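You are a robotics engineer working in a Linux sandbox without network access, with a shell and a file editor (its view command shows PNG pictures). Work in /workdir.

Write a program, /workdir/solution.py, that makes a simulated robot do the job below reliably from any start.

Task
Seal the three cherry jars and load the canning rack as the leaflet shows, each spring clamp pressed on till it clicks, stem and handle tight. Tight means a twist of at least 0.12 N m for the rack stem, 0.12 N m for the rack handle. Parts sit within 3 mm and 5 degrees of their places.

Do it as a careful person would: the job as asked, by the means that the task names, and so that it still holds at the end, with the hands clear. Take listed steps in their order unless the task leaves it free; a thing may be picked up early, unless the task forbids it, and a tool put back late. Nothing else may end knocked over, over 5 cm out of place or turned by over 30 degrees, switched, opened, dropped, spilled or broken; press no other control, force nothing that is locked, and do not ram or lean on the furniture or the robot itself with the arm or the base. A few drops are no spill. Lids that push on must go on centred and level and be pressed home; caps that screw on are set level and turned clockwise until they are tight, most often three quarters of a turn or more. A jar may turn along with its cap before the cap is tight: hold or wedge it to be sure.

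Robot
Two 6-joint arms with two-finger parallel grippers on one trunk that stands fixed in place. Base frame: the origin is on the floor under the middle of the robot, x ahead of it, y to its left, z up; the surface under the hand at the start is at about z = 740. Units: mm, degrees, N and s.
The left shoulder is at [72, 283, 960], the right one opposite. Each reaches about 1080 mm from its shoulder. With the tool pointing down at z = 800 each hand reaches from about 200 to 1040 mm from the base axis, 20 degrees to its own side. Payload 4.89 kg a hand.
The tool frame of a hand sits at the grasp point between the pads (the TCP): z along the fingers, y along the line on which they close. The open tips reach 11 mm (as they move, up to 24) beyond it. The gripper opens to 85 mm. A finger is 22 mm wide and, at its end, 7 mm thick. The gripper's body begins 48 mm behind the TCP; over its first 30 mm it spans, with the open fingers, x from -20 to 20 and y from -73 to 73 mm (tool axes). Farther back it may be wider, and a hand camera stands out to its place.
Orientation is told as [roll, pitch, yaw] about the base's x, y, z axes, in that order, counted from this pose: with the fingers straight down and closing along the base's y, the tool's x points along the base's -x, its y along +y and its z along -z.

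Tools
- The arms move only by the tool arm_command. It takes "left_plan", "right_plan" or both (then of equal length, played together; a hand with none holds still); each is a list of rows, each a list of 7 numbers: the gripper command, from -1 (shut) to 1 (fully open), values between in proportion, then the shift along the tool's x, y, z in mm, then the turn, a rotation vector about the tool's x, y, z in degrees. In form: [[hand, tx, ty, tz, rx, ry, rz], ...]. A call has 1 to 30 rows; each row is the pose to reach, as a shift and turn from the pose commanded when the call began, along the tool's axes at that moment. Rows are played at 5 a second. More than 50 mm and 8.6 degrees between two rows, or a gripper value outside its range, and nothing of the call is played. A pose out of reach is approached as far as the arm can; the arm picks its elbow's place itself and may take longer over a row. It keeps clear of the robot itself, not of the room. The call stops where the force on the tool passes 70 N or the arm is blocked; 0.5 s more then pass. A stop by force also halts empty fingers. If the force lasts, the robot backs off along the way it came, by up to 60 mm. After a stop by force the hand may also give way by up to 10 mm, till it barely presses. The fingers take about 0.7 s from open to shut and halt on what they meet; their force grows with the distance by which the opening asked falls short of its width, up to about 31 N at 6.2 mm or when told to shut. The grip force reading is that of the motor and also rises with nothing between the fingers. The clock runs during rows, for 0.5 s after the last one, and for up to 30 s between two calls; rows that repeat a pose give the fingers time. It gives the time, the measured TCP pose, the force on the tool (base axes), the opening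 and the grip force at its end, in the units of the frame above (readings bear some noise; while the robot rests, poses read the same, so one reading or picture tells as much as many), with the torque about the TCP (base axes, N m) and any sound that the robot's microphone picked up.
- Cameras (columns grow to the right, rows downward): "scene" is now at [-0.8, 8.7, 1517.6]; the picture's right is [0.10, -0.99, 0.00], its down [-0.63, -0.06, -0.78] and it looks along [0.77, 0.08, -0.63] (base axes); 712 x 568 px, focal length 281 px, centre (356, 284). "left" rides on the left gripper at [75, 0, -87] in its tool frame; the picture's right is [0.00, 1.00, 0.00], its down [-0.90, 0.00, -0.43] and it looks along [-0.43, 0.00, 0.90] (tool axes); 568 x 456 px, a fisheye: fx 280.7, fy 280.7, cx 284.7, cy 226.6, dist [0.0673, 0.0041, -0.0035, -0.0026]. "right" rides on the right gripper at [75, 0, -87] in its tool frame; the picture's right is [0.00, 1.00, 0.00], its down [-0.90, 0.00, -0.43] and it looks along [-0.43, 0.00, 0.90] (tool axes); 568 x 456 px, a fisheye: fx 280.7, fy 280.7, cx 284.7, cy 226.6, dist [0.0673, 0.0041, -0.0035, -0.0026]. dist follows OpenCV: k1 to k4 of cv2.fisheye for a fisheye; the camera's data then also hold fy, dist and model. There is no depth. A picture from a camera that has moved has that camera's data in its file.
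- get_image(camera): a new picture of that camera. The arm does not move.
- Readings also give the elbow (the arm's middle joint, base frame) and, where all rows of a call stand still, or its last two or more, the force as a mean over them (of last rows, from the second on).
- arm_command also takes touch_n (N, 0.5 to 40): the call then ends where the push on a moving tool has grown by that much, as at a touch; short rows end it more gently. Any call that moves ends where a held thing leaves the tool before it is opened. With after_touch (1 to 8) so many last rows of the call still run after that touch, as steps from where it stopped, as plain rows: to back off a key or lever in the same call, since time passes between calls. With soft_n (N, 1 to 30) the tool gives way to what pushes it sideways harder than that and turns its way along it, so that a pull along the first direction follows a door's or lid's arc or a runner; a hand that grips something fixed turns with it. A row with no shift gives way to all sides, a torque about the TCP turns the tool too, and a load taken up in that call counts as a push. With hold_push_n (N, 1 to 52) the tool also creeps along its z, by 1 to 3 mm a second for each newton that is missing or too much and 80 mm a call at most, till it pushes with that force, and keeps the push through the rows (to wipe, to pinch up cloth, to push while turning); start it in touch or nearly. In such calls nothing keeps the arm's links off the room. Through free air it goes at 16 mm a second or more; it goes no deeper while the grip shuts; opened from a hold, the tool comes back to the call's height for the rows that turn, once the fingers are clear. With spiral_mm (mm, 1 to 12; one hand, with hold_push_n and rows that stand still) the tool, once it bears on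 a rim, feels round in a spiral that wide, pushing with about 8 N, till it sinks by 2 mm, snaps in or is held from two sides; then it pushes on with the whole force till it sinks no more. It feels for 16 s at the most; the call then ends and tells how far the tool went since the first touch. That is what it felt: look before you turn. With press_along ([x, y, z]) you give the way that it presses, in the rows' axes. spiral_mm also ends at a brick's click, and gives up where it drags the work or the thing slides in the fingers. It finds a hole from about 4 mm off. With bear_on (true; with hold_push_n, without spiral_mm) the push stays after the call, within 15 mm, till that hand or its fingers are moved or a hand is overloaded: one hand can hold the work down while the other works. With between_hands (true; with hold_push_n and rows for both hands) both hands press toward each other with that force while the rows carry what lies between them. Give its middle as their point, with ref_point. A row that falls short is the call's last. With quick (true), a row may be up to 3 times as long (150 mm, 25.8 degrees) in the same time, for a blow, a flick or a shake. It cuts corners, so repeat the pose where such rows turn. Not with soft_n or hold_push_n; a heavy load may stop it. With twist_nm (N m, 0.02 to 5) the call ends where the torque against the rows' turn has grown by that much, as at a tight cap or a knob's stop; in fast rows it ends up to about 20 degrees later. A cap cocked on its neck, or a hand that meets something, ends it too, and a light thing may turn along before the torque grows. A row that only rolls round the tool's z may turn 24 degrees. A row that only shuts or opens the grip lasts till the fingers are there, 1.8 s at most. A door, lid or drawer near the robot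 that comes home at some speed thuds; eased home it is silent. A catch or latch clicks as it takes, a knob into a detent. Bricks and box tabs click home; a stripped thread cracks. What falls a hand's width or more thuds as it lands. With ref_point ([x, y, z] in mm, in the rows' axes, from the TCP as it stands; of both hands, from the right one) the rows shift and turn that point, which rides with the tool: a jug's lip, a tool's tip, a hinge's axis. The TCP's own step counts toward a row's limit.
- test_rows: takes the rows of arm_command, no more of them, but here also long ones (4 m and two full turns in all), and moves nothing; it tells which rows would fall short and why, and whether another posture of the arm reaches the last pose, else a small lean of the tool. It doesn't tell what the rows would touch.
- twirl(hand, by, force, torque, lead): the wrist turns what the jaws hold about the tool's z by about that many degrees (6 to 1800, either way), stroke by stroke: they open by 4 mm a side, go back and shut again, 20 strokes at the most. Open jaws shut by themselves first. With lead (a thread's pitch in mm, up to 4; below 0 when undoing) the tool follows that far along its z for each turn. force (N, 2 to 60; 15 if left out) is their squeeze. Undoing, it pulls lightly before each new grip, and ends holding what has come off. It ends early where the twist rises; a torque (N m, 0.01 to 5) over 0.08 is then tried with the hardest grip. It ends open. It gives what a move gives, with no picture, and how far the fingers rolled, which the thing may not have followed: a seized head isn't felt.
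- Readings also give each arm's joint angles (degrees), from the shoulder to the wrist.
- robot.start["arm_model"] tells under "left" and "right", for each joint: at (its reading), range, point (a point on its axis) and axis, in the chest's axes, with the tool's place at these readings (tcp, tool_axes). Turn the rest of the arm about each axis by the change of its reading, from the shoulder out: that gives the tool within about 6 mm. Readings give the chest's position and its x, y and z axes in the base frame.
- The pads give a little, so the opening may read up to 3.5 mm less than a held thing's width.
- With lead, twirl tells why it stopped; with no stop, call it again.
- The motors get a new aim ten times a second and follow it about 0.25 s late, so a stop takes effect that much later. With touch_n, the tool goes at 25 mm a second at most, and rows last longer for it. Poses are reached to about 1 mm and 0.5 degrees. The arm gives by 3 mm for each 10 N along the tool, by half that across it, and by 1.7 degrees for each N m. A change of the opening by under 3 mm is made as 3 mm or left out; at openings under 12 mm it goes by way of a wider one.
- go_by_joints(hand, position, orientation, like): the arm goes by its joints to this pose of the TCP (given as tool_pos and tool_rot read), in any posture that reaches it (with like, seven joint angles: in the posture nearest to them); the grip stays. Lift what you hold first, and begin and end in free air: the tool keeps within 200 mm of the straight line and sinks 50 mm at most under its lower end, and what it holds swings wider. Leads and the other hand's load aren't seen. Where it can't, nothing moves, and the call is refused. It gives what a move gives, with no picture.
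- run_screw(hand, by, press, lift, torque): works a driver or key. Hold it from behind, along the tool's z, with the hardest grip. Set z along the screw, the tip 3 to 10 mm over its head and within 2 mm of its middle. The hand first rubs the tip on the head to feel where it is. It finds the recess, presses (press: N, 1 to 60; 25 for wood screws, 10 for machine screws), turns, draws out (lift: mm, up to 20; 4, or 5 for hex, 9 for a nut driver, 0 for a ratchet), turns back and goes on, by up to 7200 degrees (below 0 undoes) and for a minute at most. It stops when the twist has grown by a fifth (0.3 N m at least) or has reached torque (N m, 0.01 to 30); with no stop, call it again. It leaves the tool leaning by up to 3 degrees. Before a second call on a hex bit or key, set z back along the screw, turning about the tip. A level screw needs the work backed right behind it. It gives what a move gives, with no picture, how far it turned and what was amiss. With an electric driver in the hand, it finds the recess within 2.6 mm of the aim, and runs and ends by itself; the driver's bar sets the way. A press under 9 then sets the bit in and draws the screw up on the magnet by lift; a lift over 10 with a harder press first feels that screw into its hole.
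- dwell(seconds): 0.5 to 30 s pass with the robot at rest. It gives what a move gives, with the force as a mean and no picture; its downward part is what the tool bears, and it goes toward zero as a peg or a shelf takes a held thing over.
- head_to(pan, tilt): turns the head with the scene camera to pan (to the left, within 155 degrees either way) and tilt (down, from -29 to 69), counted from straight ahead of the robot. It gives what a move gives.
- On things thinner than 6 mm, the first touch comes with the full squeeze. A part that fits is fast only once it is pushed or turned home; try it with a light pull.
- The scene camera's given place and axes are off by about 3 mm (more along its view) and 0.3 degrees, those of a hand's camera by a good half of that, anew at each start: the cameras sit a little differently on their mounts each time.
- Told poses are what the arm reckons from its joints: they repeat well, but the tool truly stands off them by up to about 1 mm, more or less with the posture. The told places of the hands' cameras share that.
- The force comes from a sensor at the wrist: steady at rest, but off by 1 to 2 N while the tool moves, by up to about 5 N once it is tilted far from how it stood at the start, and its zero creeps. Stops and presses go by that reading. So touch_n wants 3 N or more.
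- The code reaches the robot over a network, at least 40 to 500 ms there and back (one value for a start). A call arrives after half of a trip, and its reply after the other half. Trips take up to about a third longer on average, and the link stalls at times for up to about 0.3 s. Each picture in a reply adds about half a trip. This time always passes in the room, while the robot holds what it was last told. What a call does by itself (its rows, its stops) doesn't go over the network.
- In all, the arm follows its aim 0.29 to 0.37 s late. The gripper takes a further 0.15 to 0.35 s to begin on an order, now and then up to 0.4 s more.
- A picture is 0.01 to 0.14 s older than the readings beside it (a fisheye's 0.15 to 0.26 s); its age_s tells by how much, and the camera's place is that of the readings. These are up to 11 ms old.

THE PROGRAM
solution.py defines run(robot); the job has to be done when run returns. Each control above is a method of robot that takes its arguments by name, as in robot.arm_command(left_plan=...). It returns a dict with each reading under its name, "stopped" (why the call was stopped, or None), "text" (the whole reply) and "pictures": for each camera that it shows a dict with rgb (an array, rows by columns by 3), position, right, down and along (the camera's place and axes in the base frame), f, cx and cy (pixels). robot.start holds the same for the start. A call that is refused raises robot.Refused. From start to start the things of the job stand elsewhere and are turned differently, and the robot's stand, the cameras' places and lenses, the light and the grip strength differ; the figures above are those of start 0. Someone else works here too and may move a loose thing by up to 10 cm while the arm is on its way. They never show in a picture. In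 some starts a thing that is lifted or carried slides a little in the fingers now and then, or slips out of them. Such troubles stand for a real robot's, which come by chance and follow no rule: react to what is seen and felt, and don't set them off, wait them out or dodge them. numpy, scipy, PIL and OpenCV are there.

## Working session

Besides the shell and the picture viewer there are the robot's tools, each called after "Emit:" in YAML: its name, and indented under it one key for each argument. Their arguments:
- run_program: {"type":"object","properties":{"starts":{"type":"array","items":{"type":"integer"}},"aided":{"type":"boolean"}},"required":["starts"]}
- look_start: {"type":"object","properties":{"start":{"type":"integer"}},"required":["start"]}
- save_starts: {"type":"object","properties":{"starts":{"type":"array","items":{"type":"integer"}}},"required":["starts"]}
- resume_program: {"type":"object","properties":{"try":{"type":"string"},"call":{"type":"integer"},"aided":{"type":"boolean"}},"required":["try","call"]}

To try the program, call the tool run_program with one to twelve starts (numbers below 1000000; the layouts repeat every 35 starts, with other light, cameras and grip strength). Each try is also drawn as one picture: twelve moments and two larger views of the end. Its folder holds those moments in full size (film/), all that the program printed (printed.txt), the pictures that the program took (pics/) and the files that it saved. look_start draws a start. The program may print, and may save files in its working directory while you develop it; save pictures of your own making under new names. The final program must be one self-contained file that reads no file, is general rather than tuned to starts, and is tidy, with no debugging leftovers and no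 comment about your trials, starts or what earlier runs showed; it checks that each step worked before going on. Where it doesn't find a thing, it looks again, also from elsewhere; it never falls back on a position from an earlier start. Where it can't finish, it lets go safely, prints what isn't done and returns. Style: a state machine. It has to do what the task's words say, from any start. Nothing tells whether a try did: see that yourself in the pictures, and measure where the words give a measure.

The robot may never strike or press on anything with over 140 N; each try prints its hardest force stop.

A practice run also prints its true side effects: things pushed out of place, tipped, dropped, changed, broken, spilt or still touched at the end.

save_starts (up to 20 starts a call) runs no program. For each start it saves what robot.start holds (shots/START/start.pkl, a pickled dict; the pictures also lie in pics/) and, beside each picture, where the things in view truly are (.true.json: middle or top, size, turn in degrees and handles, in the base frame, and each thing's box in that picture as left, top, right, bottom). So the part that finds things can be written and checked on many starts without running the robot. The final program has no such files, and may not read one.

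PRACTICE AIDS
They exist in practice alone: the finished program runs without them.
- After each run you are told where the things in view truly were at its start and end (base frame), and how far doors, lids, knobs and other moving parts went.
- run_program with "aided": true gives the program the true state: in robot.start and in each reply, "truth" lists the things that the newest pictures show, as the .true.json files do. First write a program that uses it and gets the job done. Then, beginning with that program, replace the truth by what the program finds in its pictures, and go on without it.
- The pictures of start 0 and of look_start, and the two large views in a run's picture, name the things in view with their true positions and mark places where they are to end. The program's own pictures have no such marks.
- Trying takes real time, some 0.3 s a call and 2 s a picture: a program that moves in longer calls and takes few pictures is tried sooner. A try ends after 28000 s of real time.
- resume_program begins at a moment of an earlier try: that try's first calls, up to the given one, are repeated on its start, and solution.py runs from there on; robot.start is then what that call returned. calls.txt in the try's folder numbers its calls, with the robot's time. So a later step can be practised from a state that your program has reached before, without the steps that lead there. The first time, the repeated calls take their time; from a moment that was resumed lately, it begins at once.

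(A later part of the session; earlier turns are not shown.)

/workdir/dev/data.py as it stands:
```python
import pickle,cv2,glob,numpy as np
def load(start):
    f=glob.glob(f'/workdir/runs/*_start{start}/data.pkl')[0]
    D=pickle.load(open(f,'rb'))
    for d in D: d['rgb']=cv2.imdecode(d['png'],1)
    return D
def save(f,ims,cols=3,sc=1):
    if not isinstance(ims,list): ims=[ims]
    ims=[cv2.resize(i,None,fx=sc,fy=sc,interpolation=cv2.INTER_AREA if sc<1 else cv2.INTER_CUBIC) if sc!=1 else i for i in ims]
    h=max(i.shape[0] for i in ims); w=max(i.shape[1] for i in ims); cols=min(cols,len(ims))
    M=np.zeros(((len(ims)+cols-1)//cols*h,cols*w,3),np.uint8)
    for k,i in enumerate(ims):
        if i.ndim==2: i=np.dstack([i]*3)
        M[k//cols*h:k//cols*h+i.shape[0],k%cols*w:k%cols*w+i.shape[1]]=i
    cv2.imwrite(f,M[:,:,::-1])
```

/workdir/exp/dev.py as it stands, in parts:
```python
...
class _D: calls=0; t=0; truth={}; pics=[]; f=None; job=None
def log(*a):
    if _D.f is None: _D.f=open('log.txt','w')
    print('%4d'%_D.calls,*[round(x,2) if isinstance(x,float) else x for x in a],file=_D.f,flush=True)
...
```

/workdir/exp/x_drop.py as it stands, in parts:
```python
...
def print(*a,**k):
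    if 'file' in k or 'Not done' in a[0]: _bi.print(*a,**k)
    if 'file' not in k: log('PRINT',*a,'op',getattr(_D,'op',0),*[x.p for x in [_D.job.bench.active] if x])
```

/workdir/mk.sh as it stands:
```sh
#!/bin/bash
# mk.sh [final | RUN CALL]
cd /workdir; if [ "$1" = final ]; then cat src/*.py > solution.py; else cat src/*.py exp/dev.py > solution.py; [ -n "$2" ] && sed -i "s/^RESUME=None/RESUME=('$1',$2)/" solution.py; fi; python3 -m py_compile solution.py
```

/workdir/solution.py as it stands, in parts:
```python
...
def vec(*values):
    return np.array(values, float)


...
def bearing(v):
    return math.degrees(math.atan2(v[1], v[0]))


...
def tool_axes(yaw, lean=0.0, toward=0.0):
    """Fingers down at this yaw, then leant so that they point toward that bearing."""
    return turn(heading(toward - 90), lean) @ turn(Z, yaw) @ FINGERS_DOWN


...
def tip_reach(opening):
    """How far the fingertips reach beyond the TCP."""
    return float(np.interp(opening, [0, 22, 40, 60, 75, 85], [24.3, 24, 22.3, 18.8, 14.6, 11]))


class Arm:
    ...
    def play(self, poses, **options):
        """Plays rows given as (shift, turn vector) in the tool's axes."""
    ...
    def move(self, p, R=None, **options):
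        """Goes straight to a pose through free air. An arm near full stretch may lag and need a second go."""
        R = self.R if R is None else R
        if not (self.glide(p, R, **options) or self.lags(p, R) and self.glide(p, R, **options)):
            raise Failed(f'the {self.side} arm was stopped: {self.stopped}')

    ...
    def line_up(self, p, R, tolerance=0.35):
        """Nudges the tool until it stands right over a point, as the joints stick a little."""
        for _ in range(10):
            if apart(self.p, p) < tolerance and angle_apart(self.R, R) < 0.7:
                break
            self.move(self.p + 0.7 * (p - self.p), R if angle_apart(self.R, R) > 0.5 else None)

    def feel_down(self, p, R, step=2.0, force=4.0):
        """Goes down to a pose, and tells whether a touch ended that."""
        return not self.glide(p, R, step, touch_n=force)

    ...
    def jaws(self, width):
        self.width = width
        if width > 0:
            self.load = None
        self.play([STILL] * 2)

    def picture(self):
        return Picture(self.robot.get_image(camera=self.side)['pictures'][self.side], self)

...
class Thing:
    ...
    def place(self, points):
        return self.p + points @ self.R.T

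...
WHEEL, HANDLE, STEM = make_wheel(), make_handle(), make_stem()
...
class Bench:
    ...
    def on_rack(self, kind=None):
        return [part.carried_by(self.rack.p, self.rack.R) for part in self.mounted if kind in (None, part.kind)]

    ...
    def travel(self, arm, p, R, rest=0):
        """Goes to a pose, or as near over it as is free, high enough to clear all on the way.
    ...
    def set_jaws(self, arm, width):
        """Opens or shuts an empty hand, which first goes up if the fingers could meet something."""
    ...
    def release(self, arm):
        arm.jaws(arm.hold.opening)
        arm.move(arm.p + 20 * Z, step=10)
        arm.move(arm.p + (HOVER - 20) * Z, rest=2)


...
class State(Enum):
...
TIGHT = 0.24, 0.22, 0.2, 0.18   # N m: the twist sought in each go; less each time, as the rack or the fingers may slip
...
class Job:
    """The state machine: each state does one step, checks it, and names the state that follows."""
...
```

```bash
cd /workdir; ls runs | tail -30; ls runs/032_start140; for r in 032_start137 032_start140; do echo == $r; awk '/== STEM_TIGHT/,/== JARS/' runs/$r/log.txt | cut -c1-150; awk '/== HANDLE_TIGHT/,/== CHECK/' runs/$r/log.txt | cut -c1-150; done
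```

```text
029_start99
030_start98
031_start107
031_start113
031_start116
031_start118
032_start137
032_start138
032_start139
032_start140
032_start141
032_start142
032_start143
032_start144
032_start145
032_start146
032_start147
032_start148
033_start149
033_start150
033_start151
033_start152
033_start153
033_start154
033_start155
033_start156
033_start157
033_start158
033_start159
033_start160
calls.txt
ck.pkl
film
film.png
log.txt
pics
pics.pkl
printed.txt
solution.py
== 032_start137
 129 == STEM_TIGHT t 219
 134   push 12 rows 22 [603.1 160.3 833.2] roll 160 F [-2.6  3.  11.5] M [12.  4.  2.] op 19.9
 140   push 12 rows 22 [603.1 160.2 833.9] roll 160 F [-3.2  0.4 13.6] M [-18.   6.   2.] op 19.9
 149   push 12 rows 22 [602.8 159.7 833.9] roll 160 F [-2.4 -1.1 12. ] M [-15.  13.   2.] op 19.9
 154   push 12 rows 22 [602.8 159.6 833.6] roll 160 F [-3.   1.  11.5] M [-16.   5.   3.] op 19.9
 169   STOP stopped in row 21 (right hand): the torque grew by the amount asked; the command
 169   push 12 rows 22 [602.5 159.  833.5] roll 108 F [-0.9  0.2  0.8] M [ -7. -10. -18.] op 19.9
 170   push 30 rows 5 [602.5 159.  833.4] roll 108 F [-6.3 -5.7 29.2] M [-23.  18.  14.] op 19.9
 171   push 30 rows 5 [602.4 159.7 825.8] roll 109 F [-4.9 -2.9 22.9] M [-22.  13.  12.] op 19.9
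 172   push 30 rows 5 [602.3 159.8 825.2] roll 109 F [-5.7 -5.3 29. ] M [-19.  21.  18.] op 19.9
 173   push 30 rows 5 [602.3 159.8 825. ] roll 110 F [-6.2 -5.5 30.1] M [-22.  18.  22.] op 19.9
 174   push 30 rows 5 [602.3 159.7 825. ] roll 111 F [-6.3 -3.1 29.9] M [-20.  17.  21.] op 19.9
 175   push 30 rows 5 [602.3 159.8 824.9] roll 111 F [-6.1 -5.6 30.6] M [-22.  20.  22.] op 19.9
 176   push 30 rows 5 [602.4 159.8 824.9] roll 113 F [-6.1 -5.5 30.3] M [-22.  20.  23.] op 19.9
 177   push 30 rows 5 [602.4 159.7 824.8] roll 113 F [-6.1 -3.1 30.1] M [-21.  20.  22.] op 19.9
 178   push 30 rows 5 [602.4 159.7 824.8] roll 114 F [-6.1 -2.9 29.9] M [-26.  19.  22.] op 19.9
 179   push 30 rows 5 [602.4 159.8 824.7] roll 115 F [-5.9 -5.  29.9] M [-29.  21.  23.] op 19.9
 180   push 30 rows 5 [602.4 159.7 824.7] roll 116 F [-6.  -2.8 29.5] M [-26.  22.  23.] op 19.9
 181   push 30 rows 5 [602.5 159.9 824.6] roll 116 F [-5.9 -5.2 30. ] M [-29.  24.  22.] op 19.9
 186   STOP stopped in row 2 (right hand): the torque grew by the amount asked; the commande
 186   push 12 rows 22 [602.4 159.7 834.2] roll -120 F [-1.6  0.7  0.3] M [-4. -9. -6.] op 19.9
 187   push 30 rows 5 [602.5 159.7 833.8] roll -121 F [-7.7 -6.3 30.1] M [-22.  11.  21.] op 19.9
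 188   push 30 rows 5 [602.6 159.7 833.2] roll -120 F [-7.3 -6.2 28.9] M [-17.   7.  34.] op 20.4
 188  release [602.6 159.7 833.2] lean 0 F [-7.3 -6.2 28.9]
 191 == JARS t 357
 765 == HANDLE_TIGHT t 1195
 770   push 12 rows 22 [602.8 159.7 890.3] roll 160 F [-1.4  1.  11.1] M [ 7. 20.  5.] op 39.6
 775   push 12 rows 22 [602.7 159.6 891. ] roll 160 F [-1.9  0.5 11.4] M [17. 15.  5.] op 39.6
 786   push 12 rows 22 [602.9 159.4 890.1] roll 160 F [-1.9  1.1 11.5] M [-3. 13.  5.] op 39.6
 791   push 12 rows 22 [603.  159.8 891. ] roll 160 F [-2.3  1.4 11.4] M [-2.  8.  4.] op 39.6
 796   STOP stopped in row 12 (right hand): the torque grew by the amount asked; the command
 796   push 12 rows 22 [602.7 159.2 890.8] roll -24 F [ 0.1  1.  -0.3] M [ 12. -21. -19.] op 38.9
 797   push 30 rows 5 [602.9 159.5 890.5] roll -25 F [-5.6 -5.2 30.1] M [-4.  6. -5.] op 38.4
 798   push 30 rows 5 [602.8 159.5 890.2] roll -24 F [-5.5 -4.9 30.1] M [-6.  5. -9.] op 38.4
 799   push 30 rows 5 [602.8 159.5 889.8] roll -23 F [-5.9 -2.9 29. ] M [-1.  9.  7.] op 38.4
 800   push 30 rows 5 [603.2 159.7 889.3] roll -23 F [-6.1 -2.8 29.7] M [-2.  9. 15.] op 37.9
 801   push 30 rows 5 [603.2 159.6 889. ] roll -22 F [-6.5 -3.  29.5] M [-6.  0. 21.] op 37.9
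 802   push 30 rows 5 [603.2 159.7 888.9] roll -21 F [-3.8 -2.1 29.4] M [ 4.  3. 21.] op 37.9
 803   push 30 rows 5 [603.2 159.6 888.8] roll -20 F [-3.4 -1.8 29.6] M [-11.   7.  23.] op 37.9
 804   push 30 rows 5 [602.8 159.7 888.8] roll -20 F [-3.3 -1.8 29.6] M [ 1. 11. 24.] op 37.9
 805   push 30 rows 5 [602.9 159.8 888.7] roll -19 F [-3.4 -1.9 29.7] M [ 3. 11. 22.] op 37.9
 806   push 30 rows 5 [602.9 159.8 888.6] roll -18 F [-3.3 -1.8 29.7] M [ 2. 12. 23.] op 37.9
 807   push 30 rows 5 [602.9 159.7 888.6] roll -17 F [-3.2 -2.1 29.8] M [-10.   7.  22.] op 37.9
 808   push 30 rows 5 [602.9 159.7 888.4] roll -16 F [-2.9 -1.7 29.6] M [-14.  12.  23.] op 37.9
 813   STOP stopped in row 2 (right hand): the torque grew by the amount asked; the commande
 813   push 12 rows 22 [603.3 159.3 887.2] roll -159 F [0.2 0.1 0.4] M [  6.  -5. -19.] op 37.9
 814   push 30 rows 5 [603.5 159.5 886.5] roll -159 F [-4.9 -5.3 29.8] M [-3.  9. 13.] op 37.9
 815   push 30 rows 5 [603.5 159.5 886.4] roll -158 F [-5.  -5.4 29.1] M [-4.  4. 23.] op 37.9
 816   push 30 rows 5 [603.6 159.5 886.2] roll -157 F [-5.4 -5.8 30.1] M [-6.  5. 20.] op 37.9
 817   push 30 rows 5 [603.6 159.5 886.2] roll -157 F [-5.3 -5.6 30.2] M [-12.  11.  20.] op 37.9
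 818   push 30 rows 5 [603.7 159.5 886.2] roll -156 F [-5.5 -5.8 30.4] M [-10.   8.  21.] op 37.9
 819   push 30 rows 5 [603.7 159.5 886.1] roll -155 F [-5.8 -5.8 30.5] M [-11.   6.  22.] op 37.9
 820   push 30 rows 5 [603.6 159.5 886.1] roll -154 F [-4.7 -4.6 30.4] M [-15.   5.  23.] op 37.9
 821   push 30 rows 5 [603.7 159.5 886. ] roll -154 F [-5.3 -5.3 30.2] M [-12.   4.  22.] op 37.9
 822   push 30 rows 5 [603.6 159.5 886. ] roll -152 F [-2.4 -4.2 30.1] M [-9.  2. 24.] op 37.9
 823   push 30 rows 5 [603.6 159.5 886. ] roll -152 F [-2.5 -3.8 28.4] M [-9. -1. 22.] op 37.9
 824   push 30 rows 5 [603.7 159.4 885.8] roll -151 F [-1.9 -3.7 28.5] M [-10.   4.  23.] op 37.9
 825   push 30 rows 5 [603.7 159.4 885.8] roll -150 F [-2.6 -3.7 30.1] M [-12.   3.  22.] op 37.9
 830   STOP stopped in row 2 (right hand): the torque grew by the amount asked; the commande
 830   push 12 rows 22 [603.2 158.5 886.5] roll -148 F [ 0.6 -0.8  0.7] M [  8.  -2. -19.] op 38.4
 831   push 30 rows 5 [603.4 158.6 886.2] roll -149 F [-6.  -6.8 30.5] M [-9.  5. 22.] op 38.4
 832   push 30 rows 5 [603.4 158.6 886.1] roll -148 F [-5.5 -6.2 30.4] M [-12.   9.  23.] op 38.4
 833   push 30 rows 5 [603.4 158.6 886.1] roll -147 F [-5.4 -6.4 30.9] M [-10.   9.  22.] op 38.4
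 834   push 30 rows 5 [603.4 158.6 886. ] roll -146 F [-5.2 -6.5 30.8] M [-13.  13.  23.] op 38.4
 835   push 30 rows 5 [603.1 158.8 885.9] roll -146 F [-5.3 -6.  30.6] M [-6. 12. 23.] op 38.4
 836   push 30 rows 5 [603.1 158.8 885.9] roll -145 F [-2.7 -5.3 30.1] M [-8.  7. 23.] op 38.4
 837   push 30 rows 5 [603.2 158.8 885.8] roll -144 F [-5.2 -6.3 30.8] M [-6.  7. 24.] op 38.4
 838   push 30 rows 5 [603.1 158.8 885.8] roll -143 F [-2.8 -5.6 30.3] M [-6.  7. 23.] op 38.4
 839   push 30 rows 5 [603.1 158.8 885.7] roll -142 F [-2.6 -5.5 30.1] M [-7. 10. 23.] op 38.4
 840   push 30 rows 5 [603.1 158.8 885.7] roll -142 F [-2.6 -5.3 30.1] M [-11.  10.  21.] op 38.4
 841   push 30 rows 5 [603.1 158.8 885.6] roll -141 F [-2.9 -5.5 30. ] M [-14.   7.  23.] op 38.4
 842   push 30 rows 5 [603.  158.8 885.6] roll -140 F [-3.1 -5.2 29.9] M [-15.  10.  23.] op 38.4
 847   STOP stopped in row 2 (right hand): the torque grew by the amount asked; the commande
 847   push 12 rows 22 [603.2 159.1 886.8] roll -139 F [0.8 0.9 0.9] M [  6.  -1. -19.] op 38.4
 848   push 30 rows 5 [603.3 159.2 886.4] roll -139 F [-4.5 -4.5 28.2] M [-5.  8. 22.] op 38.4
 849   push 30 rows 5 [603.4 159.2 886.2] roll -138 F [-5.3 -4.8 30.4] M [-10.  -2.  23.] op 38.4
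 850   push 30 rows 5 [603.5 159.4 886.2] roll -138 F [-5.3 -5.2 28.9] M [-8.  4. 24.] op 38.4
 851   push 30 rows 5 [603.4 159.4 886.1] roll -136 F [-2.2 -3.8 30.2] M [-10.   9.  22.] op 38.4
 852   push 30 rows 5 [603.5 159.4 886.1] roll -136 F [-5.1 -5.  30.6] M [-10.  12.  21.] op 38.4
 853   push 30 rows 5 [603.5 159.4 886. ] roll -135 F [-5.2 -5.  30.5] M [-10.   5.  22.] op 38.4
 854   push 30 rows 5 [603.6 159.4 886. ] roll -134 F [-5.  -4.6 30.7] M [-12.   5.  24.] op 38.4
 855   push 30 rows 5 [603.5 159.4 886. ] roll -134 F [-2.1 -3.5 30.3] M [-7.  3. 20.] op 38.4
 856   push 30 rows 5 [603.5 159.4 885.9] roll -133 F [-2.2 -3.5 30.1] M [-7.  2. 22.] op 38.4
 857   push 30 rows 5 [603.6 159.4 885.9] roll -132 F [-2.4 -3.9 29.8] M [-10.  -6.  23.] op 38.4
 858   push 30 rows 5 [603.5 159.4 885.8] roll -131 F [-2.2 -3.3 30.4] M [-20.   5.  32.] op 38.4
 858  release [603.5 159.4 885.8] lean 1 F [-2.2 -3.3 30.4]
 861 == CHECK t 1398
== 032_start140
 122 == STEM_TIGHT t 197
 127   push 12 rows 22 [649.7  11.4 833.6] roll 160 F [1.6 2.  9.5] M [13. 17.  0.] op 20.0
 132   push 12 rows 22 [649.2  10.5 833.9] roll 160 F [-2.4 -0.3 12.5] M [-8. 14.  2.] op 20.0
 137   push 12 rows 22 [648.8  10.2 833.8] roll 160 F [-2.6 -1.4 12.6] M [-6. 18.  0.] op 20.0
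 144   push 12 rows 22 [649.1  10.3 834. ] roll 160 F [-3.2 -4.4 12.7] M [ 1. 13.  1.] op 20.0
 149   STOP stopped in row 21 (right hand): the torque grew by the amount asked; the command
 149   push 12 rows 22 [649.1   9.8 833. ] roll 112 F [0.2 1.5 0.8] M [ -1.  -3. -19.] op 20.0
 150   push 30 rows 5 [649.5  10.2 830.6] roll 112 F [-5.7 -0.8 26.8] M [-6. 24.  3.] op 20.0
 151   push 30 rows 5 [649.3  10.  824.8] roll 113 F [-5.1  0.2 25.1] M [-8. 21. 11.] op 20.0
 152   push 30 rows 5 [649.4  10.1 824.1] roll 113 F [-6.  -1.  28.9] M [ 2. 31. 18.] op 20.0
 153   push 30 rows 5 [649.3  10.3 823.7] roll 114 F [-6.1 -0.9 28.5] M [-5. 28. 18.] op 20.0
 154   push 30 rows 5 [649.4  10.3 822.7] roll 115 F [-6.4 -1.1 29.9] M [-1. 30. 19.] op 20.0
 155   push 30 rows 5 [649.4  10.2 822.2] roll 116 F [-6.4 -1.4 29.8] M [-1. 28. 19.] op 20.0
 156   push 30 rows 5 [649.4  10.1 821.7] roll 116 F [-6.7 -1.3 29.8] M [ 2. 30. 23.] op 20.0
 157   push 30 rows 5 [649.3  10.4 820.8] roll 117 F [-6.3 -0.9 29.8] M [-5. 33. 22.] op 20.0
 158   push 30 rows 5 [649.3  10.4 820.3] roll 118 F [-6.3 -0.7 28.3] M [-12.  22.  23.] op 20.0
 159   push 30 rows 5 [649.2  10.5 819.4] roll 119 F [-7.2 -1.6 29.9] M [ 1. 21. 20.] op 20.0
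 160   push 30 rows 5 [649.4  10.5 818.7] roll 120 F [-6.8 -1.1 29.8] M [-4. 23. 18.] op 20.0
 161   push 30 rows 5 [649.2  10.5 818.1] roll 121 F [-6.8 -1.2 28. ] M [ 1. 18. 22.] op 20.0
 166   STOP stopped in row 2 (right hand): the torque grew by the amount asked; the commande
 166   push 12 rows 22 [649.3  10.3 834.2] roll -116 F [ 0.3 -0.3  0.4] M [ 1. -3.  2.] op 20.3
 167   push 30 rows 5 [649.5  10.2 833.3] roll -116 F [-7.1 -5.3 29.8] M [-13.  25.  30.] op 20.3
 167  release [649.5  10.2 833.3] lean 0 F [-7.1 -5.3 29.8]
 170 == JARS t 324
 935 == HANDLE_TIGHT t 1476
 939   push 12 rows 22 [648.7   9.6 891.3] roll 160 F [ 1.3  2.6 10.1] M [-9.  6.  1.] op 40.0
 944   push 12 rows 22 [648.1   9.1 890.6] roll 160 F [-2.9 -0.2 12.6] M [-12.   9.   2.] op 40.0
 949   push 12 rows 22 [647.9   9.1 890.1] roll 160 F [-0.8  0.5 11.9] M [-11.   4.   4.] op 39.7
 957   push 12 rows 22 [648.    9.3 890.5] roll 160 F [-3.1 -0.6 12.8] M [-15.  -3.   4.] op 39.7
 962   STOP stopped in row 13 (right hand): the torque grew by the amount asked; the command
 962   push 12 rows 22 [649.2  10.2 890.9] roll -5 F [-2.8 -0.2  1.3] M [ -3.  22. -17.] op 39.2
 963   push 30 rows 5 [649.2  10.2 890.6] roll -6 F [-10.   -4.4  28.3] M [-17.  13.  -6.] op 39.2
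 964   push 30 rows 5 [649.8  10.3 889.1] roll -5 F [-8.6 -3.1 27.7] M [-19.  10. -15.] op 38.7
 965   push 30 rows 5 [650.4  10.9 887.3] roll -4 F [-7.  -3.  29.6] M [-20.  11. -21.] op 38.7
 966   push 30 rows 5 [650.6  11.1 885.7] roll -3 F [-5.6 -2.8 26.9] M [-20.  11. -20.] op 38.7
 967   push 30 rows 5 [651.3  11.5 884. ] roll -2 F [-6.2 -2.7 28.6] M [-24.  10. -18.] op 38.4
 968   push 30 rows 5 [651.1  11.2 883. ] roll -2 F [-3.2 -0.2 28.2] M [-16.   6.  -8.] op 38.4
 969   push 30 rows 5 [651.6  11.2 881.3] roll -1 F [-3.6  0.  28.3] M [-22.   6.  -5.] op 38.1
 970   push 30 rows 5 [651.8  11.4 879.7] roll -1 F [-3.9 -0.1 28.4] M [-21.   6.  -3.] op 38.1
 971   push 30 rows 5 [652.1  11.6 878.2] roll 0 F [-4.4 -0.3 28.2] M [-15.   1.   4.] op 37.6
 972   push 30 rows 5 [652.4  11.5 876.5] roll 1 F [-1.7  0.  28.3] M [-13.   3.   9.] op 38.1
 973   push 30 rows 5 [651.9  11.4 874.8] roll 1 F [-0.7  0.7 28.2] M [-17.   0.  17.] op 38.1
 974   push 30 rows 5 [652.1  11.4 872.8] roll 2 F [-0.4  0.6 28.4] M [-16.   3.  16.] op 38.1
 980   STOP stopped in row 2 (right hand): the torque grew by the amount asked; the commande
 980   push 12 rows 22 [648.6  10.5 890.9] roll -138 F [0.4 1.4 1.1] M [-12.  -3. -22.] op 38.4
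 981   push 30 rows 5 [648.8  10.7 890.7] roll -138 F [-5.9 -2.8 30.6] M [-25.  15.  19.] op 38.4
 982   push 30 rows 5 [648.9  10.7 890.7] roll -138 F [-6.4 -3.  30.3] M [-22.   2.  20.] op 38.4
 983   push 30 rows 5 [648.8  10.8 890.6] roll -136 F [-6.3 -2.8 30.4] M [-25.  14.  19.] op 38.4
 984   push 30 rows 5 [648.8  10.8 890.6] roll -136 F [-6.3 -3.2 30.4] M [-17.   7.  19.] op 38.4
 985   push 30 rows 5 [648.9  10.8 890.5] roll -135 F [-6.4 -3.2 30.2] M [-18.   3.  20.] op 38.4
 986   push 30 rows 5 [649.   10.7 890.4] roll -134 F [-6.2 -3.2 30. ] M [-31.   2.  20.] op 38.4
 987   push 30 rows 5 [648.9  10.5 890.3] roll -134 F [-6.  -3.2 28.5] M [-18.  -1.  22.] op 38.4
 988   push 30 rows 5 [649.   10.5 890.2] roll -133 F [-6.4 -3.2 30.7] M [-23.  -1.  20.] op 38.4
 989   push 30 rows 5 [649.1  10.6 890.1] roll -132 F [-5.9 -3.  30.5] M [-22.   4.  17.] op 38.4
 990   push 30 rows 5 [649.   10.6 890. ] roll -131 F [-5.7 -2.7 28.9] M [-22.  15.  18.] op 38.4
 991   push 30 rows 5 [649.   10.6 890. ] roll -130 F [-6.2 -3.1 30.7] M [-21.   5.  22.] op 38.4
 992   push 30 rows 5 [649.   10.6 889.9] roll -129 F [-5.5 -2.8 28.8] M [-21.  19.  14.] op 38.4
 996   STOP stopped in row 2 (right hand): the torque grew by the amount asked; the commande
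 996   push 12 rows 22 [648.2   9.1 877.6] roll -164 F [-0.2 -2.   1.2] M [-11.  -9. -22.] op 38.1
 997   push 30 rows 5 [648.3   9.2 877.4] roll -164 F [-4.  -5.8 28.7] M [-20.   5.  19.] op 38.1
 998   push 30 rows 5 [648.3   9.2 877.3] roll -164 F [-4.6 -6.2 30.7] M [-18.   1.  19.] op 38.1
 999   push 30 rows 5 [648.3   9.3 877.3] roll -162 F [-4.7 -5.7 30.7] M [-25.  -2.  18.] op 38.1
1000   push 30 rows 5 [648.3   9.3 877.3] roll -162 F [-4.7 -6.3 30.6] M [-17.  -3.  19.] op 38.1
1001   push 30 rows 5 [648.3   9.3 877.2] roll -161 F [-4.3 -5.8 30.6] M [-18.   1.  19.] op 38.1
1002   push 30 rows 5 [648.3   9.3 877.2] roll -160 F [-4.7 -5.8 30.7] M [-24.  -1.  22.] op 38.1
1003   push 30 rows 5 [648.3   9.3 877.1] roll -160 F [-4.1 -3.1 30.5] M [-24.  -1.  20.] op 38.1
1004   push 30 rows 5 [648.3   9.3 877.1] roll -159 F [-4.  -2.9 30. ] M [-27.  -1.  21.] op 38.1
1005   push 30 rows 5 [648.3   9.4 877.1] roll -158 F [-3.9 -3.4 30.6] M [-18.  -1.  23.] op 38.1
1006   push 30 rows 5 [648.4   9.4 877.1] roll -157 F [-4.7 -3.4 30.7] M [-26. -19.  27.] op 38.1
1006  release [648.4   9.4 877.1] lean 0 F [-4.7 -3.4 30.7]
1009 == CHECK t 1647
```

```bash
cd /workdir
cat > exp/x_tight.py <<'E'

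def _yaws(arm):
    arm.picture(); T=_D.last.get('truth') or []
    out=[]
    for t in T:
        if any(k in t.get('name','') for k in ('rack','wheel','handle','stem')) and 'board' not in t['name']:
            out.append((t['name'][-8:],[ (k,v) for k,v in t.items() if k in('turn','turn_deg','yaw','middle','top')]))
    log('   truth',out)
def screw(self, arm, kind, period):
    bench=self.bench; part,=bench.on_rack(kind); hold=kind.holds[0]
    p = part.place(vec(*hold.point)) + (tip_reach(hold.width) - hold.depths[0]) * Z
    yaw, turned = part.yaw, 0
    bench.set_jaws(arm, hold.opening)
    LIM=1500 if kind is STEM else 1380
    for stroke in range(16):
        start = min((tool_axes(yaw + angle) for angle in range(0, 360, period)), key=lambda R: (arm.roll(p, R) + 166) % 360)
        if stroke == 0:
            bench.travel(arm, p, start); arm.feel_down(p, start, 4, 5)
        else: arm.move(p, start)
        arm.line_up(p, start, 0.5); arm.jaws(0)
        if arm.opening > hold.width + 1.2 and (kind is STEM or stroke < 3): yaw += 0.35 * period
        else:
            roll = arm.roll(arm.p, arm.R); by=min(160-roll,LIM-turned)
            arm.play([(np.zeros(3), angle * Z) for angle in np.linspace(0, by, 23)[1:]], hold_push_n=12, twist_nm=0.15)
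            turned += arm.roll(arm.p, arm.R) - roll; log('turned',turned)
            yaw = bearing(-arm.R[:, 0])
            if turned>LIM-5 and arm.roll(arm.p,arm.R)<40: break
        arm.jaws(hold.opening)
    _yaws(arm)
    def step(a,push=20):
        nonlocal turned
        roll = arm.roll(arm.p, arm.R)
        arm.play([(np.zeros(3), a*k/3 * Z) for k in (1,2,3,3)], hold_push_n=push); turned += arm.roll(arm.p, arm.R) - roll; log('turned %.1f Mz %.2f'%(turned,arm.moment[2]))
    for k in range(45):
        step(3 if arm.moment[2]<0.1 else 2)
        if arm.moment[2]>0.3: break
    _yaws(arm)
    for k in range(3): step(1)
    _yaws(arm)
    for k in range(14): step(-5)
    _yaws(arm)
    for k in range(30):
        step(3)
        if arm.moment[2]>0.3: break
    _yaws(arm)
    arm.hold=hold; bench.release(arm); _yaws(arm)
    raise SystemExit
def _scr(self,arm,kind,period):
    try: screw(self,arm,kind,period)
    except SystemExit: self.failures[(State.JARS,1)]=self.failures[(State.CHECK,15)]=99
    return True
Job.screw=_scr
E
./mk.sh 032_start140 122; cat exp/x_tight.py >> solution.py; python3 -m py_compile solution.py; cat shots/0/*.true.json 2>/dev/null | head -c 600; ls shots/0 shots/0/pics
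```

```text
shots/0:
pics
start.pkl

shots/0/pics:
000_left.json
000_left.png
000_left.true.json
000_right.json
000_right.png
000_right.true.json
000_scene.json
000_scene.png
000_scene.true.json
```

```bash
cd /workdir; python3 -c "
import json; d=json.load(open('shots/0/pics/000_scene.true.json')); print(type(d)); 
L=d if isinstance(d,list) else d.get('things',d)
for t in L[:30]: print(str(t)[:200])" | grep -i "rack" | head; grep -n "truth" exp/x_drop.py dev/data.py | head -5
```

```text
{'name': 'canning rack', 'centre': [864.0, 11.0, 752.0], 'size': [190.0, 190.0, 24.0], 'yaw': 154.0, 'tilt': 0, 'foot_top_z': [740.0, 764.0], 'box': [354, 285, 401, 316]}
{'name': 'rack stem', 'centre': [966.0, -205.0, 802.0], 'size': [20.0, 23.0, 108.0], 'yaw': -88.0, 'tilt': 0, 'foot_top_z': [748.0, 856.0], 'box': [427, 266, 434, 286]}
{'name': 'rack handle', 'centre': [938.0, -260.0, 764.0], 'size': [40.0, 38.0, 32.0], 'yaw': 24.0, 'tilt': 0, 'foot_top_z': [748.0, 780.0], 'box': [438, 284, 448, 293]}
```

```bash
cd /workdir; sed -i "s/out.append((t\['name'\]\[-8:\].*/out.append((t['name'][-8:],t['yaw'],t['foot_top_z'][1]))/" exp/x_tight.py; ./mk.sh 032_start140 122; cat exp/x_tight.py >> solution.py; python3 -m py_compile solution.py; grep -n "out.append" solution.py
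```

```text
2224:            out.append((t['name'][-8:],t['yaw'],t['foot_top_z'][1]))
```

Emit:
resume_program:
  try: "032_start140"
  call: 122
  aided: true

```text
start 140: the program ran to its end; ended at 506 s after 183 calls; force stops 0; side effects: none; picture: runs/034_start140/film.png
truly, at the start (base frame, mm): canning rack middle [864.0, 11.0, 752.0], turned 154.0 degrees; cherry jar middle [754.0, 498.0, 767.0], turned 176.0 degrees; rubber ring middle [771.0, 305.0, 757.0], turned 180.0 degrees; glass lid middle [786.0, 190.0, 753.0], turned -147.0 degrees; cherry jar middle [875.0, 390.0, 785.0], turned -90.0 degrees; rubber ring middle [871.0, 305.0, 757.0], turned 180.0 degrees; glass lid middle [875.0, 217.0, 753.0], turned -90.0 degrees; cherry jar middle [1011.0, 426.0, 785.0], turned -115.0 degrees; rubber ring middle [971.0, 305.0, 757.0], turned 180.0 degrees; glass lid middle [955.0, 214.0, 753.0], turned -18.0 degrees; retainer wheel middle [792.0, -338.0, 754.0], turned -88.0 degrees; spring clamp middle [756.0, -211.0, 768.0], turned -88.0 degrees; spring clamp middle [950.0, -409.0, 755.0], turned 94.0 degrees; spring clamp middle [1001.0, -414.0, 754.0], turned -71.0 degrees; rack stem middle [966.0, -205.0, 802.0], turned -88.0 degrees; rack handle middle [938.0, -260.0, 764.0], turned 24.0 degrees
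truly, at the end (base frame, mm): canning rack middle [649.0, 11.0, 752.0], turned 94.0 degrees; cherry jar middle [754.0, 498.0, 767.0], turned 176.0 degrees; rubber ring middle [771.0, 305.0, 757.0], turned 180.0 degrees; glass lid middle [786.0, 190.0, 753.0], turned -147.0 degrees; cherry jar middle [875.0, 390.0, 785.0], turned -90.0 degrees; rubber ring middle [871.0, 305.0, 757.0], turned 180.0 degrees; glass lid middle [875.0, 217.0, 753.0], turned -90.0 degrees; cherry jar middle [1011.0, 426.0, 785.0], turned -115.0 degrees; rubber ring middle [971.0, 305.0, 757.0], turned 180.0 degrees; glass lid middle [955.0, 214.0, 753.0], turned -18.0 degrees; retainer wheel middle [792.0, -338.0, 754.0], turned -88.0 degrees; spring clamp middle [756.0, -211.0, 768.0], turned -88.0 degrees; spring clamp middle [950.0, -409.0, 755.0], turned 94.0 degrees; spring clamp middle [1001.0, -414.0, 754.0], turned -71.0 degrees; rack stem middle [649.0, 11.0, 806.0], turned -66.0 degrees; rack handle middle [938.0, -260.0, 764.0], turned 24.0 degrees
Not done: seating the jars, laying the rings on, putting the lids on, setting the clamps on, pressing the clamps home, putting the wheel on, setting the handle on, screwing the handle tight, checking the loaded rack
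```

```bash
cd /workdir; grep "turned\|truth\|HEARD\|STOP" runs/034_start140/log.txt | sed 's/^ *[0-9]* *//; s/turned //' | tr '\n' '|' | fold -w 200; echo; grep push runs/034_start140/log.txt | awk 'NR%8==0' | cut -c1-130
```

```text
278.38|578.64|878.14|1178.18|STOP stopped in row 21 (right hand): the torque grew by the amount asked; the command|1431.5|STOP stopped in row 3 (right hand): the torque grew by the amount asked; the c
ommande|1433.5|STOP stopped in row 2 (right hand): the torque grew by the amount asked; the commande|1434.6|STOP stopped in row 2 (right hand): the torque grew by the amount asked; the commande|1435.5
|STOP stopped in row 2 (right hand): the torque grew by the amount asked; the commande|1436.6|STOP stopped in row 2 (right hand): the torque grew by the amount asked; the commande|1437.1|STOP stopped 
in row 2 (right hand): the torque grew by the amount asked; the commande|1437.7|STOP stopped in row 3 (right hand): the torque grew by the amount asked; the commande|1438.6|STOP stopped in row 3 (righ
t hand): the torque grew by the amount asked; the commande|1439.4|STOP stopped in row 3 (right hand): the torque grew by the amount asked; the commande|1440.5|STOP stopped in row 2 (right hand): the t
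orque grew by the amount asked; the commande|1441.51|STOP stopped in row 2 (right hand): the torque grew by the amount asked; the commande|1441.9|truth [('ing rack', 94.0, 764.0), ('er wheel', -88.0, 
760.0), ('ack stem', -66.0, 860.0), ('k handle', 24.0, 780.0)]|1444.9 Mz 0.01|1447.1 Mz 0.20|1449.4 Mz 0.26|1451.3 Mz 0.16|1453.3 Mz 0.27|1455.4 Mz 0.23|1457.3 Mz 0.23|1459.2 Mz 0.23|1461.3 Mz 0.22|14
63.2 Mz 0.22|1465.3 Mz 0.26|1467.2 Mz 0.26|1469.1 Mz 0.25|1471.1 Mz 0.26|1473.4 Mz 0.29|1475.4 Mz 0.24|1477.3 Mz 0.23|1479.1 Mz 0.23|1481.0 Mz 0.23|1483.1 Mz 0.25|1485.1 Mz 0.24|1487.1 Mz 0.25|1489.1 
Mz 0.25|1491.1 Mz 0.24|1493.0 Mz 0.24|1495.1 Mz 0.22|1497.0 Mz 0.25|1499.3 Mz 0.21|1501.1 Mz 0.25|1503.2 Mz 0.25|1505.0 Mz 0.27|1507.3 Mz 0.27|1509.2 Mz 0.24|1511.4 Mz 0.23|1513.3 Mz 0.25|1515.2 Mz 0.
22|1517.1 Mz 0.23|1519.0 Mz 0.23|1521.1 Mz 0.25|1523.1 Mz 0.24|1524.9 Mz 0.23|1527.2 Mz 0.25|1529.3 Mz 0.23|1531.2 Mz 0.24|1533.1 Mz 0.27|truth [('ing rack', 94.0, 764.0), ('er wheel', -88.0, 760.0), 
('ack stem', -66.0, 860.0), ('k handle', 24.0, 780.0)]|1534.0 Mz 0.23|1535.1 Mz 0.21|1536.1 Mz 0.23|truth [('ing rack', 94.0, 764.0), ('er wheel', -88.0, 760.0), ('ack stem', -66.0, 860.0), ('k handle
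', 24.0, 780.0)]|1532.0 Mz -0.22|1527.3 Mz -0.19|1522.0 Mz -0.16|1516.9 Mz -0.10|1512.0 Mz -0.07|1506.7 Mz -0.04|1501.9 Mz -0.03|1497.0 Mz -0.05|1491.8 Mz -0.06|1487.0 Mz -0.04|1481.7 Mz -0.04|1477.1 
Mz -0.04|1472.1 Mz -0.04|1466.7 Mz -0.05|truth [('ing rack', 94.0, 764.0), ('er wheel', -88.0, 760.0), ('ack stem', 3.0, 861.0), ('k handle', 24.0, 780.0)]|1469.7 Mz 0.00|1472.5 Mz 0.00|1475.8 Mz 0.01
|1478.7 Mz 0.01|1481.9 Mz -0.01|1484.7 Mz 0.00|1487.9 Mz -0.01|1490.7 Mz 0.01|1493.7 Mz 0.01|1496.6 Mz 0.00|1499.7 Mz 0.01|1502.5 Mz -0.01|1505.8 Mz 0.00|1508.7 Mz 0.01|1511.5 Mz 0.04|1514.6 Mz 0.08|1
517.3 Mz 0.07|1520.6 Mz 0.10|1523.6 Mz 0.14|1526.6 Mz 0.15|1529.3 Mz 0.17|1532.6 Mz 0.18|1535.4 Mz 0.17|1538.0 Mz 0.25|1541.3 Mz 0.24|1544.3 Mz 0.27|1547.2 Mz 0.24|1550.2 Mz 0.25|1553.0 Mz 0.25|1556.4
 Mz 0.26|truth [('ing rack', 94.0, 764.0), ('er wheel', -88.0, 760.0), ('ack stem', -66.0, 860.0), ('k handle', 24.0, 780.0)]|truth [('ing rack', 94.0, 764.0), ('er wheel', -88.0, 760.0), ('ack stem',
 -66.0, 860.0), ('k handle', 24.0, 780.0)]|
 168   push 12 rows 22 [648.8  10.8 834.6] roll -123 F [0.  0.  0.9] M [ -1.   2. -23.] op 20.0
 200   push 12 rows 22 [648.9  10.7 834.6] roll -117 F [ 0.1 -0.2  0.8] M [ -1.   1. -13.] op 20.0
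 210   push 20 rows 4 [649.8  10.8 812. ] roll -100 F [-2.8 -1.3 18.6] M [ 5. -9. 23.] op 33.9
 218   push 20 rows 4 [650.6  10.8 811.7] roll -84 F [-2.  -1.4 20.7] M [ 7. -5. 24.] op 33.9
 226   push 20 rows 4 [650.2  10.9 811.7] roll -68 F [ 0.9  0.3 18.4] M [-6.  8. 24.] op 33.9
 234   push 20 rows 4 [651.   11.3 811.9] roll -52 F [-1.5 -2.3 20.1] M [ 5. -6. 27.] op 33.9
 242   push 20 rows 4 [650.7  11.  811.9] roll -36 F [ 0.9 -2.4 20.8] M [ 7.  6. 24.] op 33.9
 251   push 20 rows 4 [650.6  11.  811.9] roll -23 F [ 0.6 -2.8 20.7] M [ 8.  6. 23.] op 33.9
 260   push 20 rows 4 [650.4  11.4 811.7] roll -62 F [-2.1  0.8 18.9] M [-12.  -9.  -5.] op 33.9
 269   push 20 rows 4 [650.2  11.4 812.1] roll -87 F [-2.6  0.7 18.6] M [ -8. -16.   0.] op 33.9
 277   push 20 rows 4 [650.4  11.3 812. ] roll -63 F [-2.   0.6 20.6] M [-8. -9.  0.] op 33.9
 285   push 20 rows 4 [650.4  11.  811.7] roll -39 F [ 1.3 -2.1 18.4] M [ 7. 10. 10.] op 33.9
 293   push 20 rows 4 [650.6  10.8 811.8] roll -15 F [ 0.3 -2.9 20.3] M [11.  3. 27.] op 33.9
```

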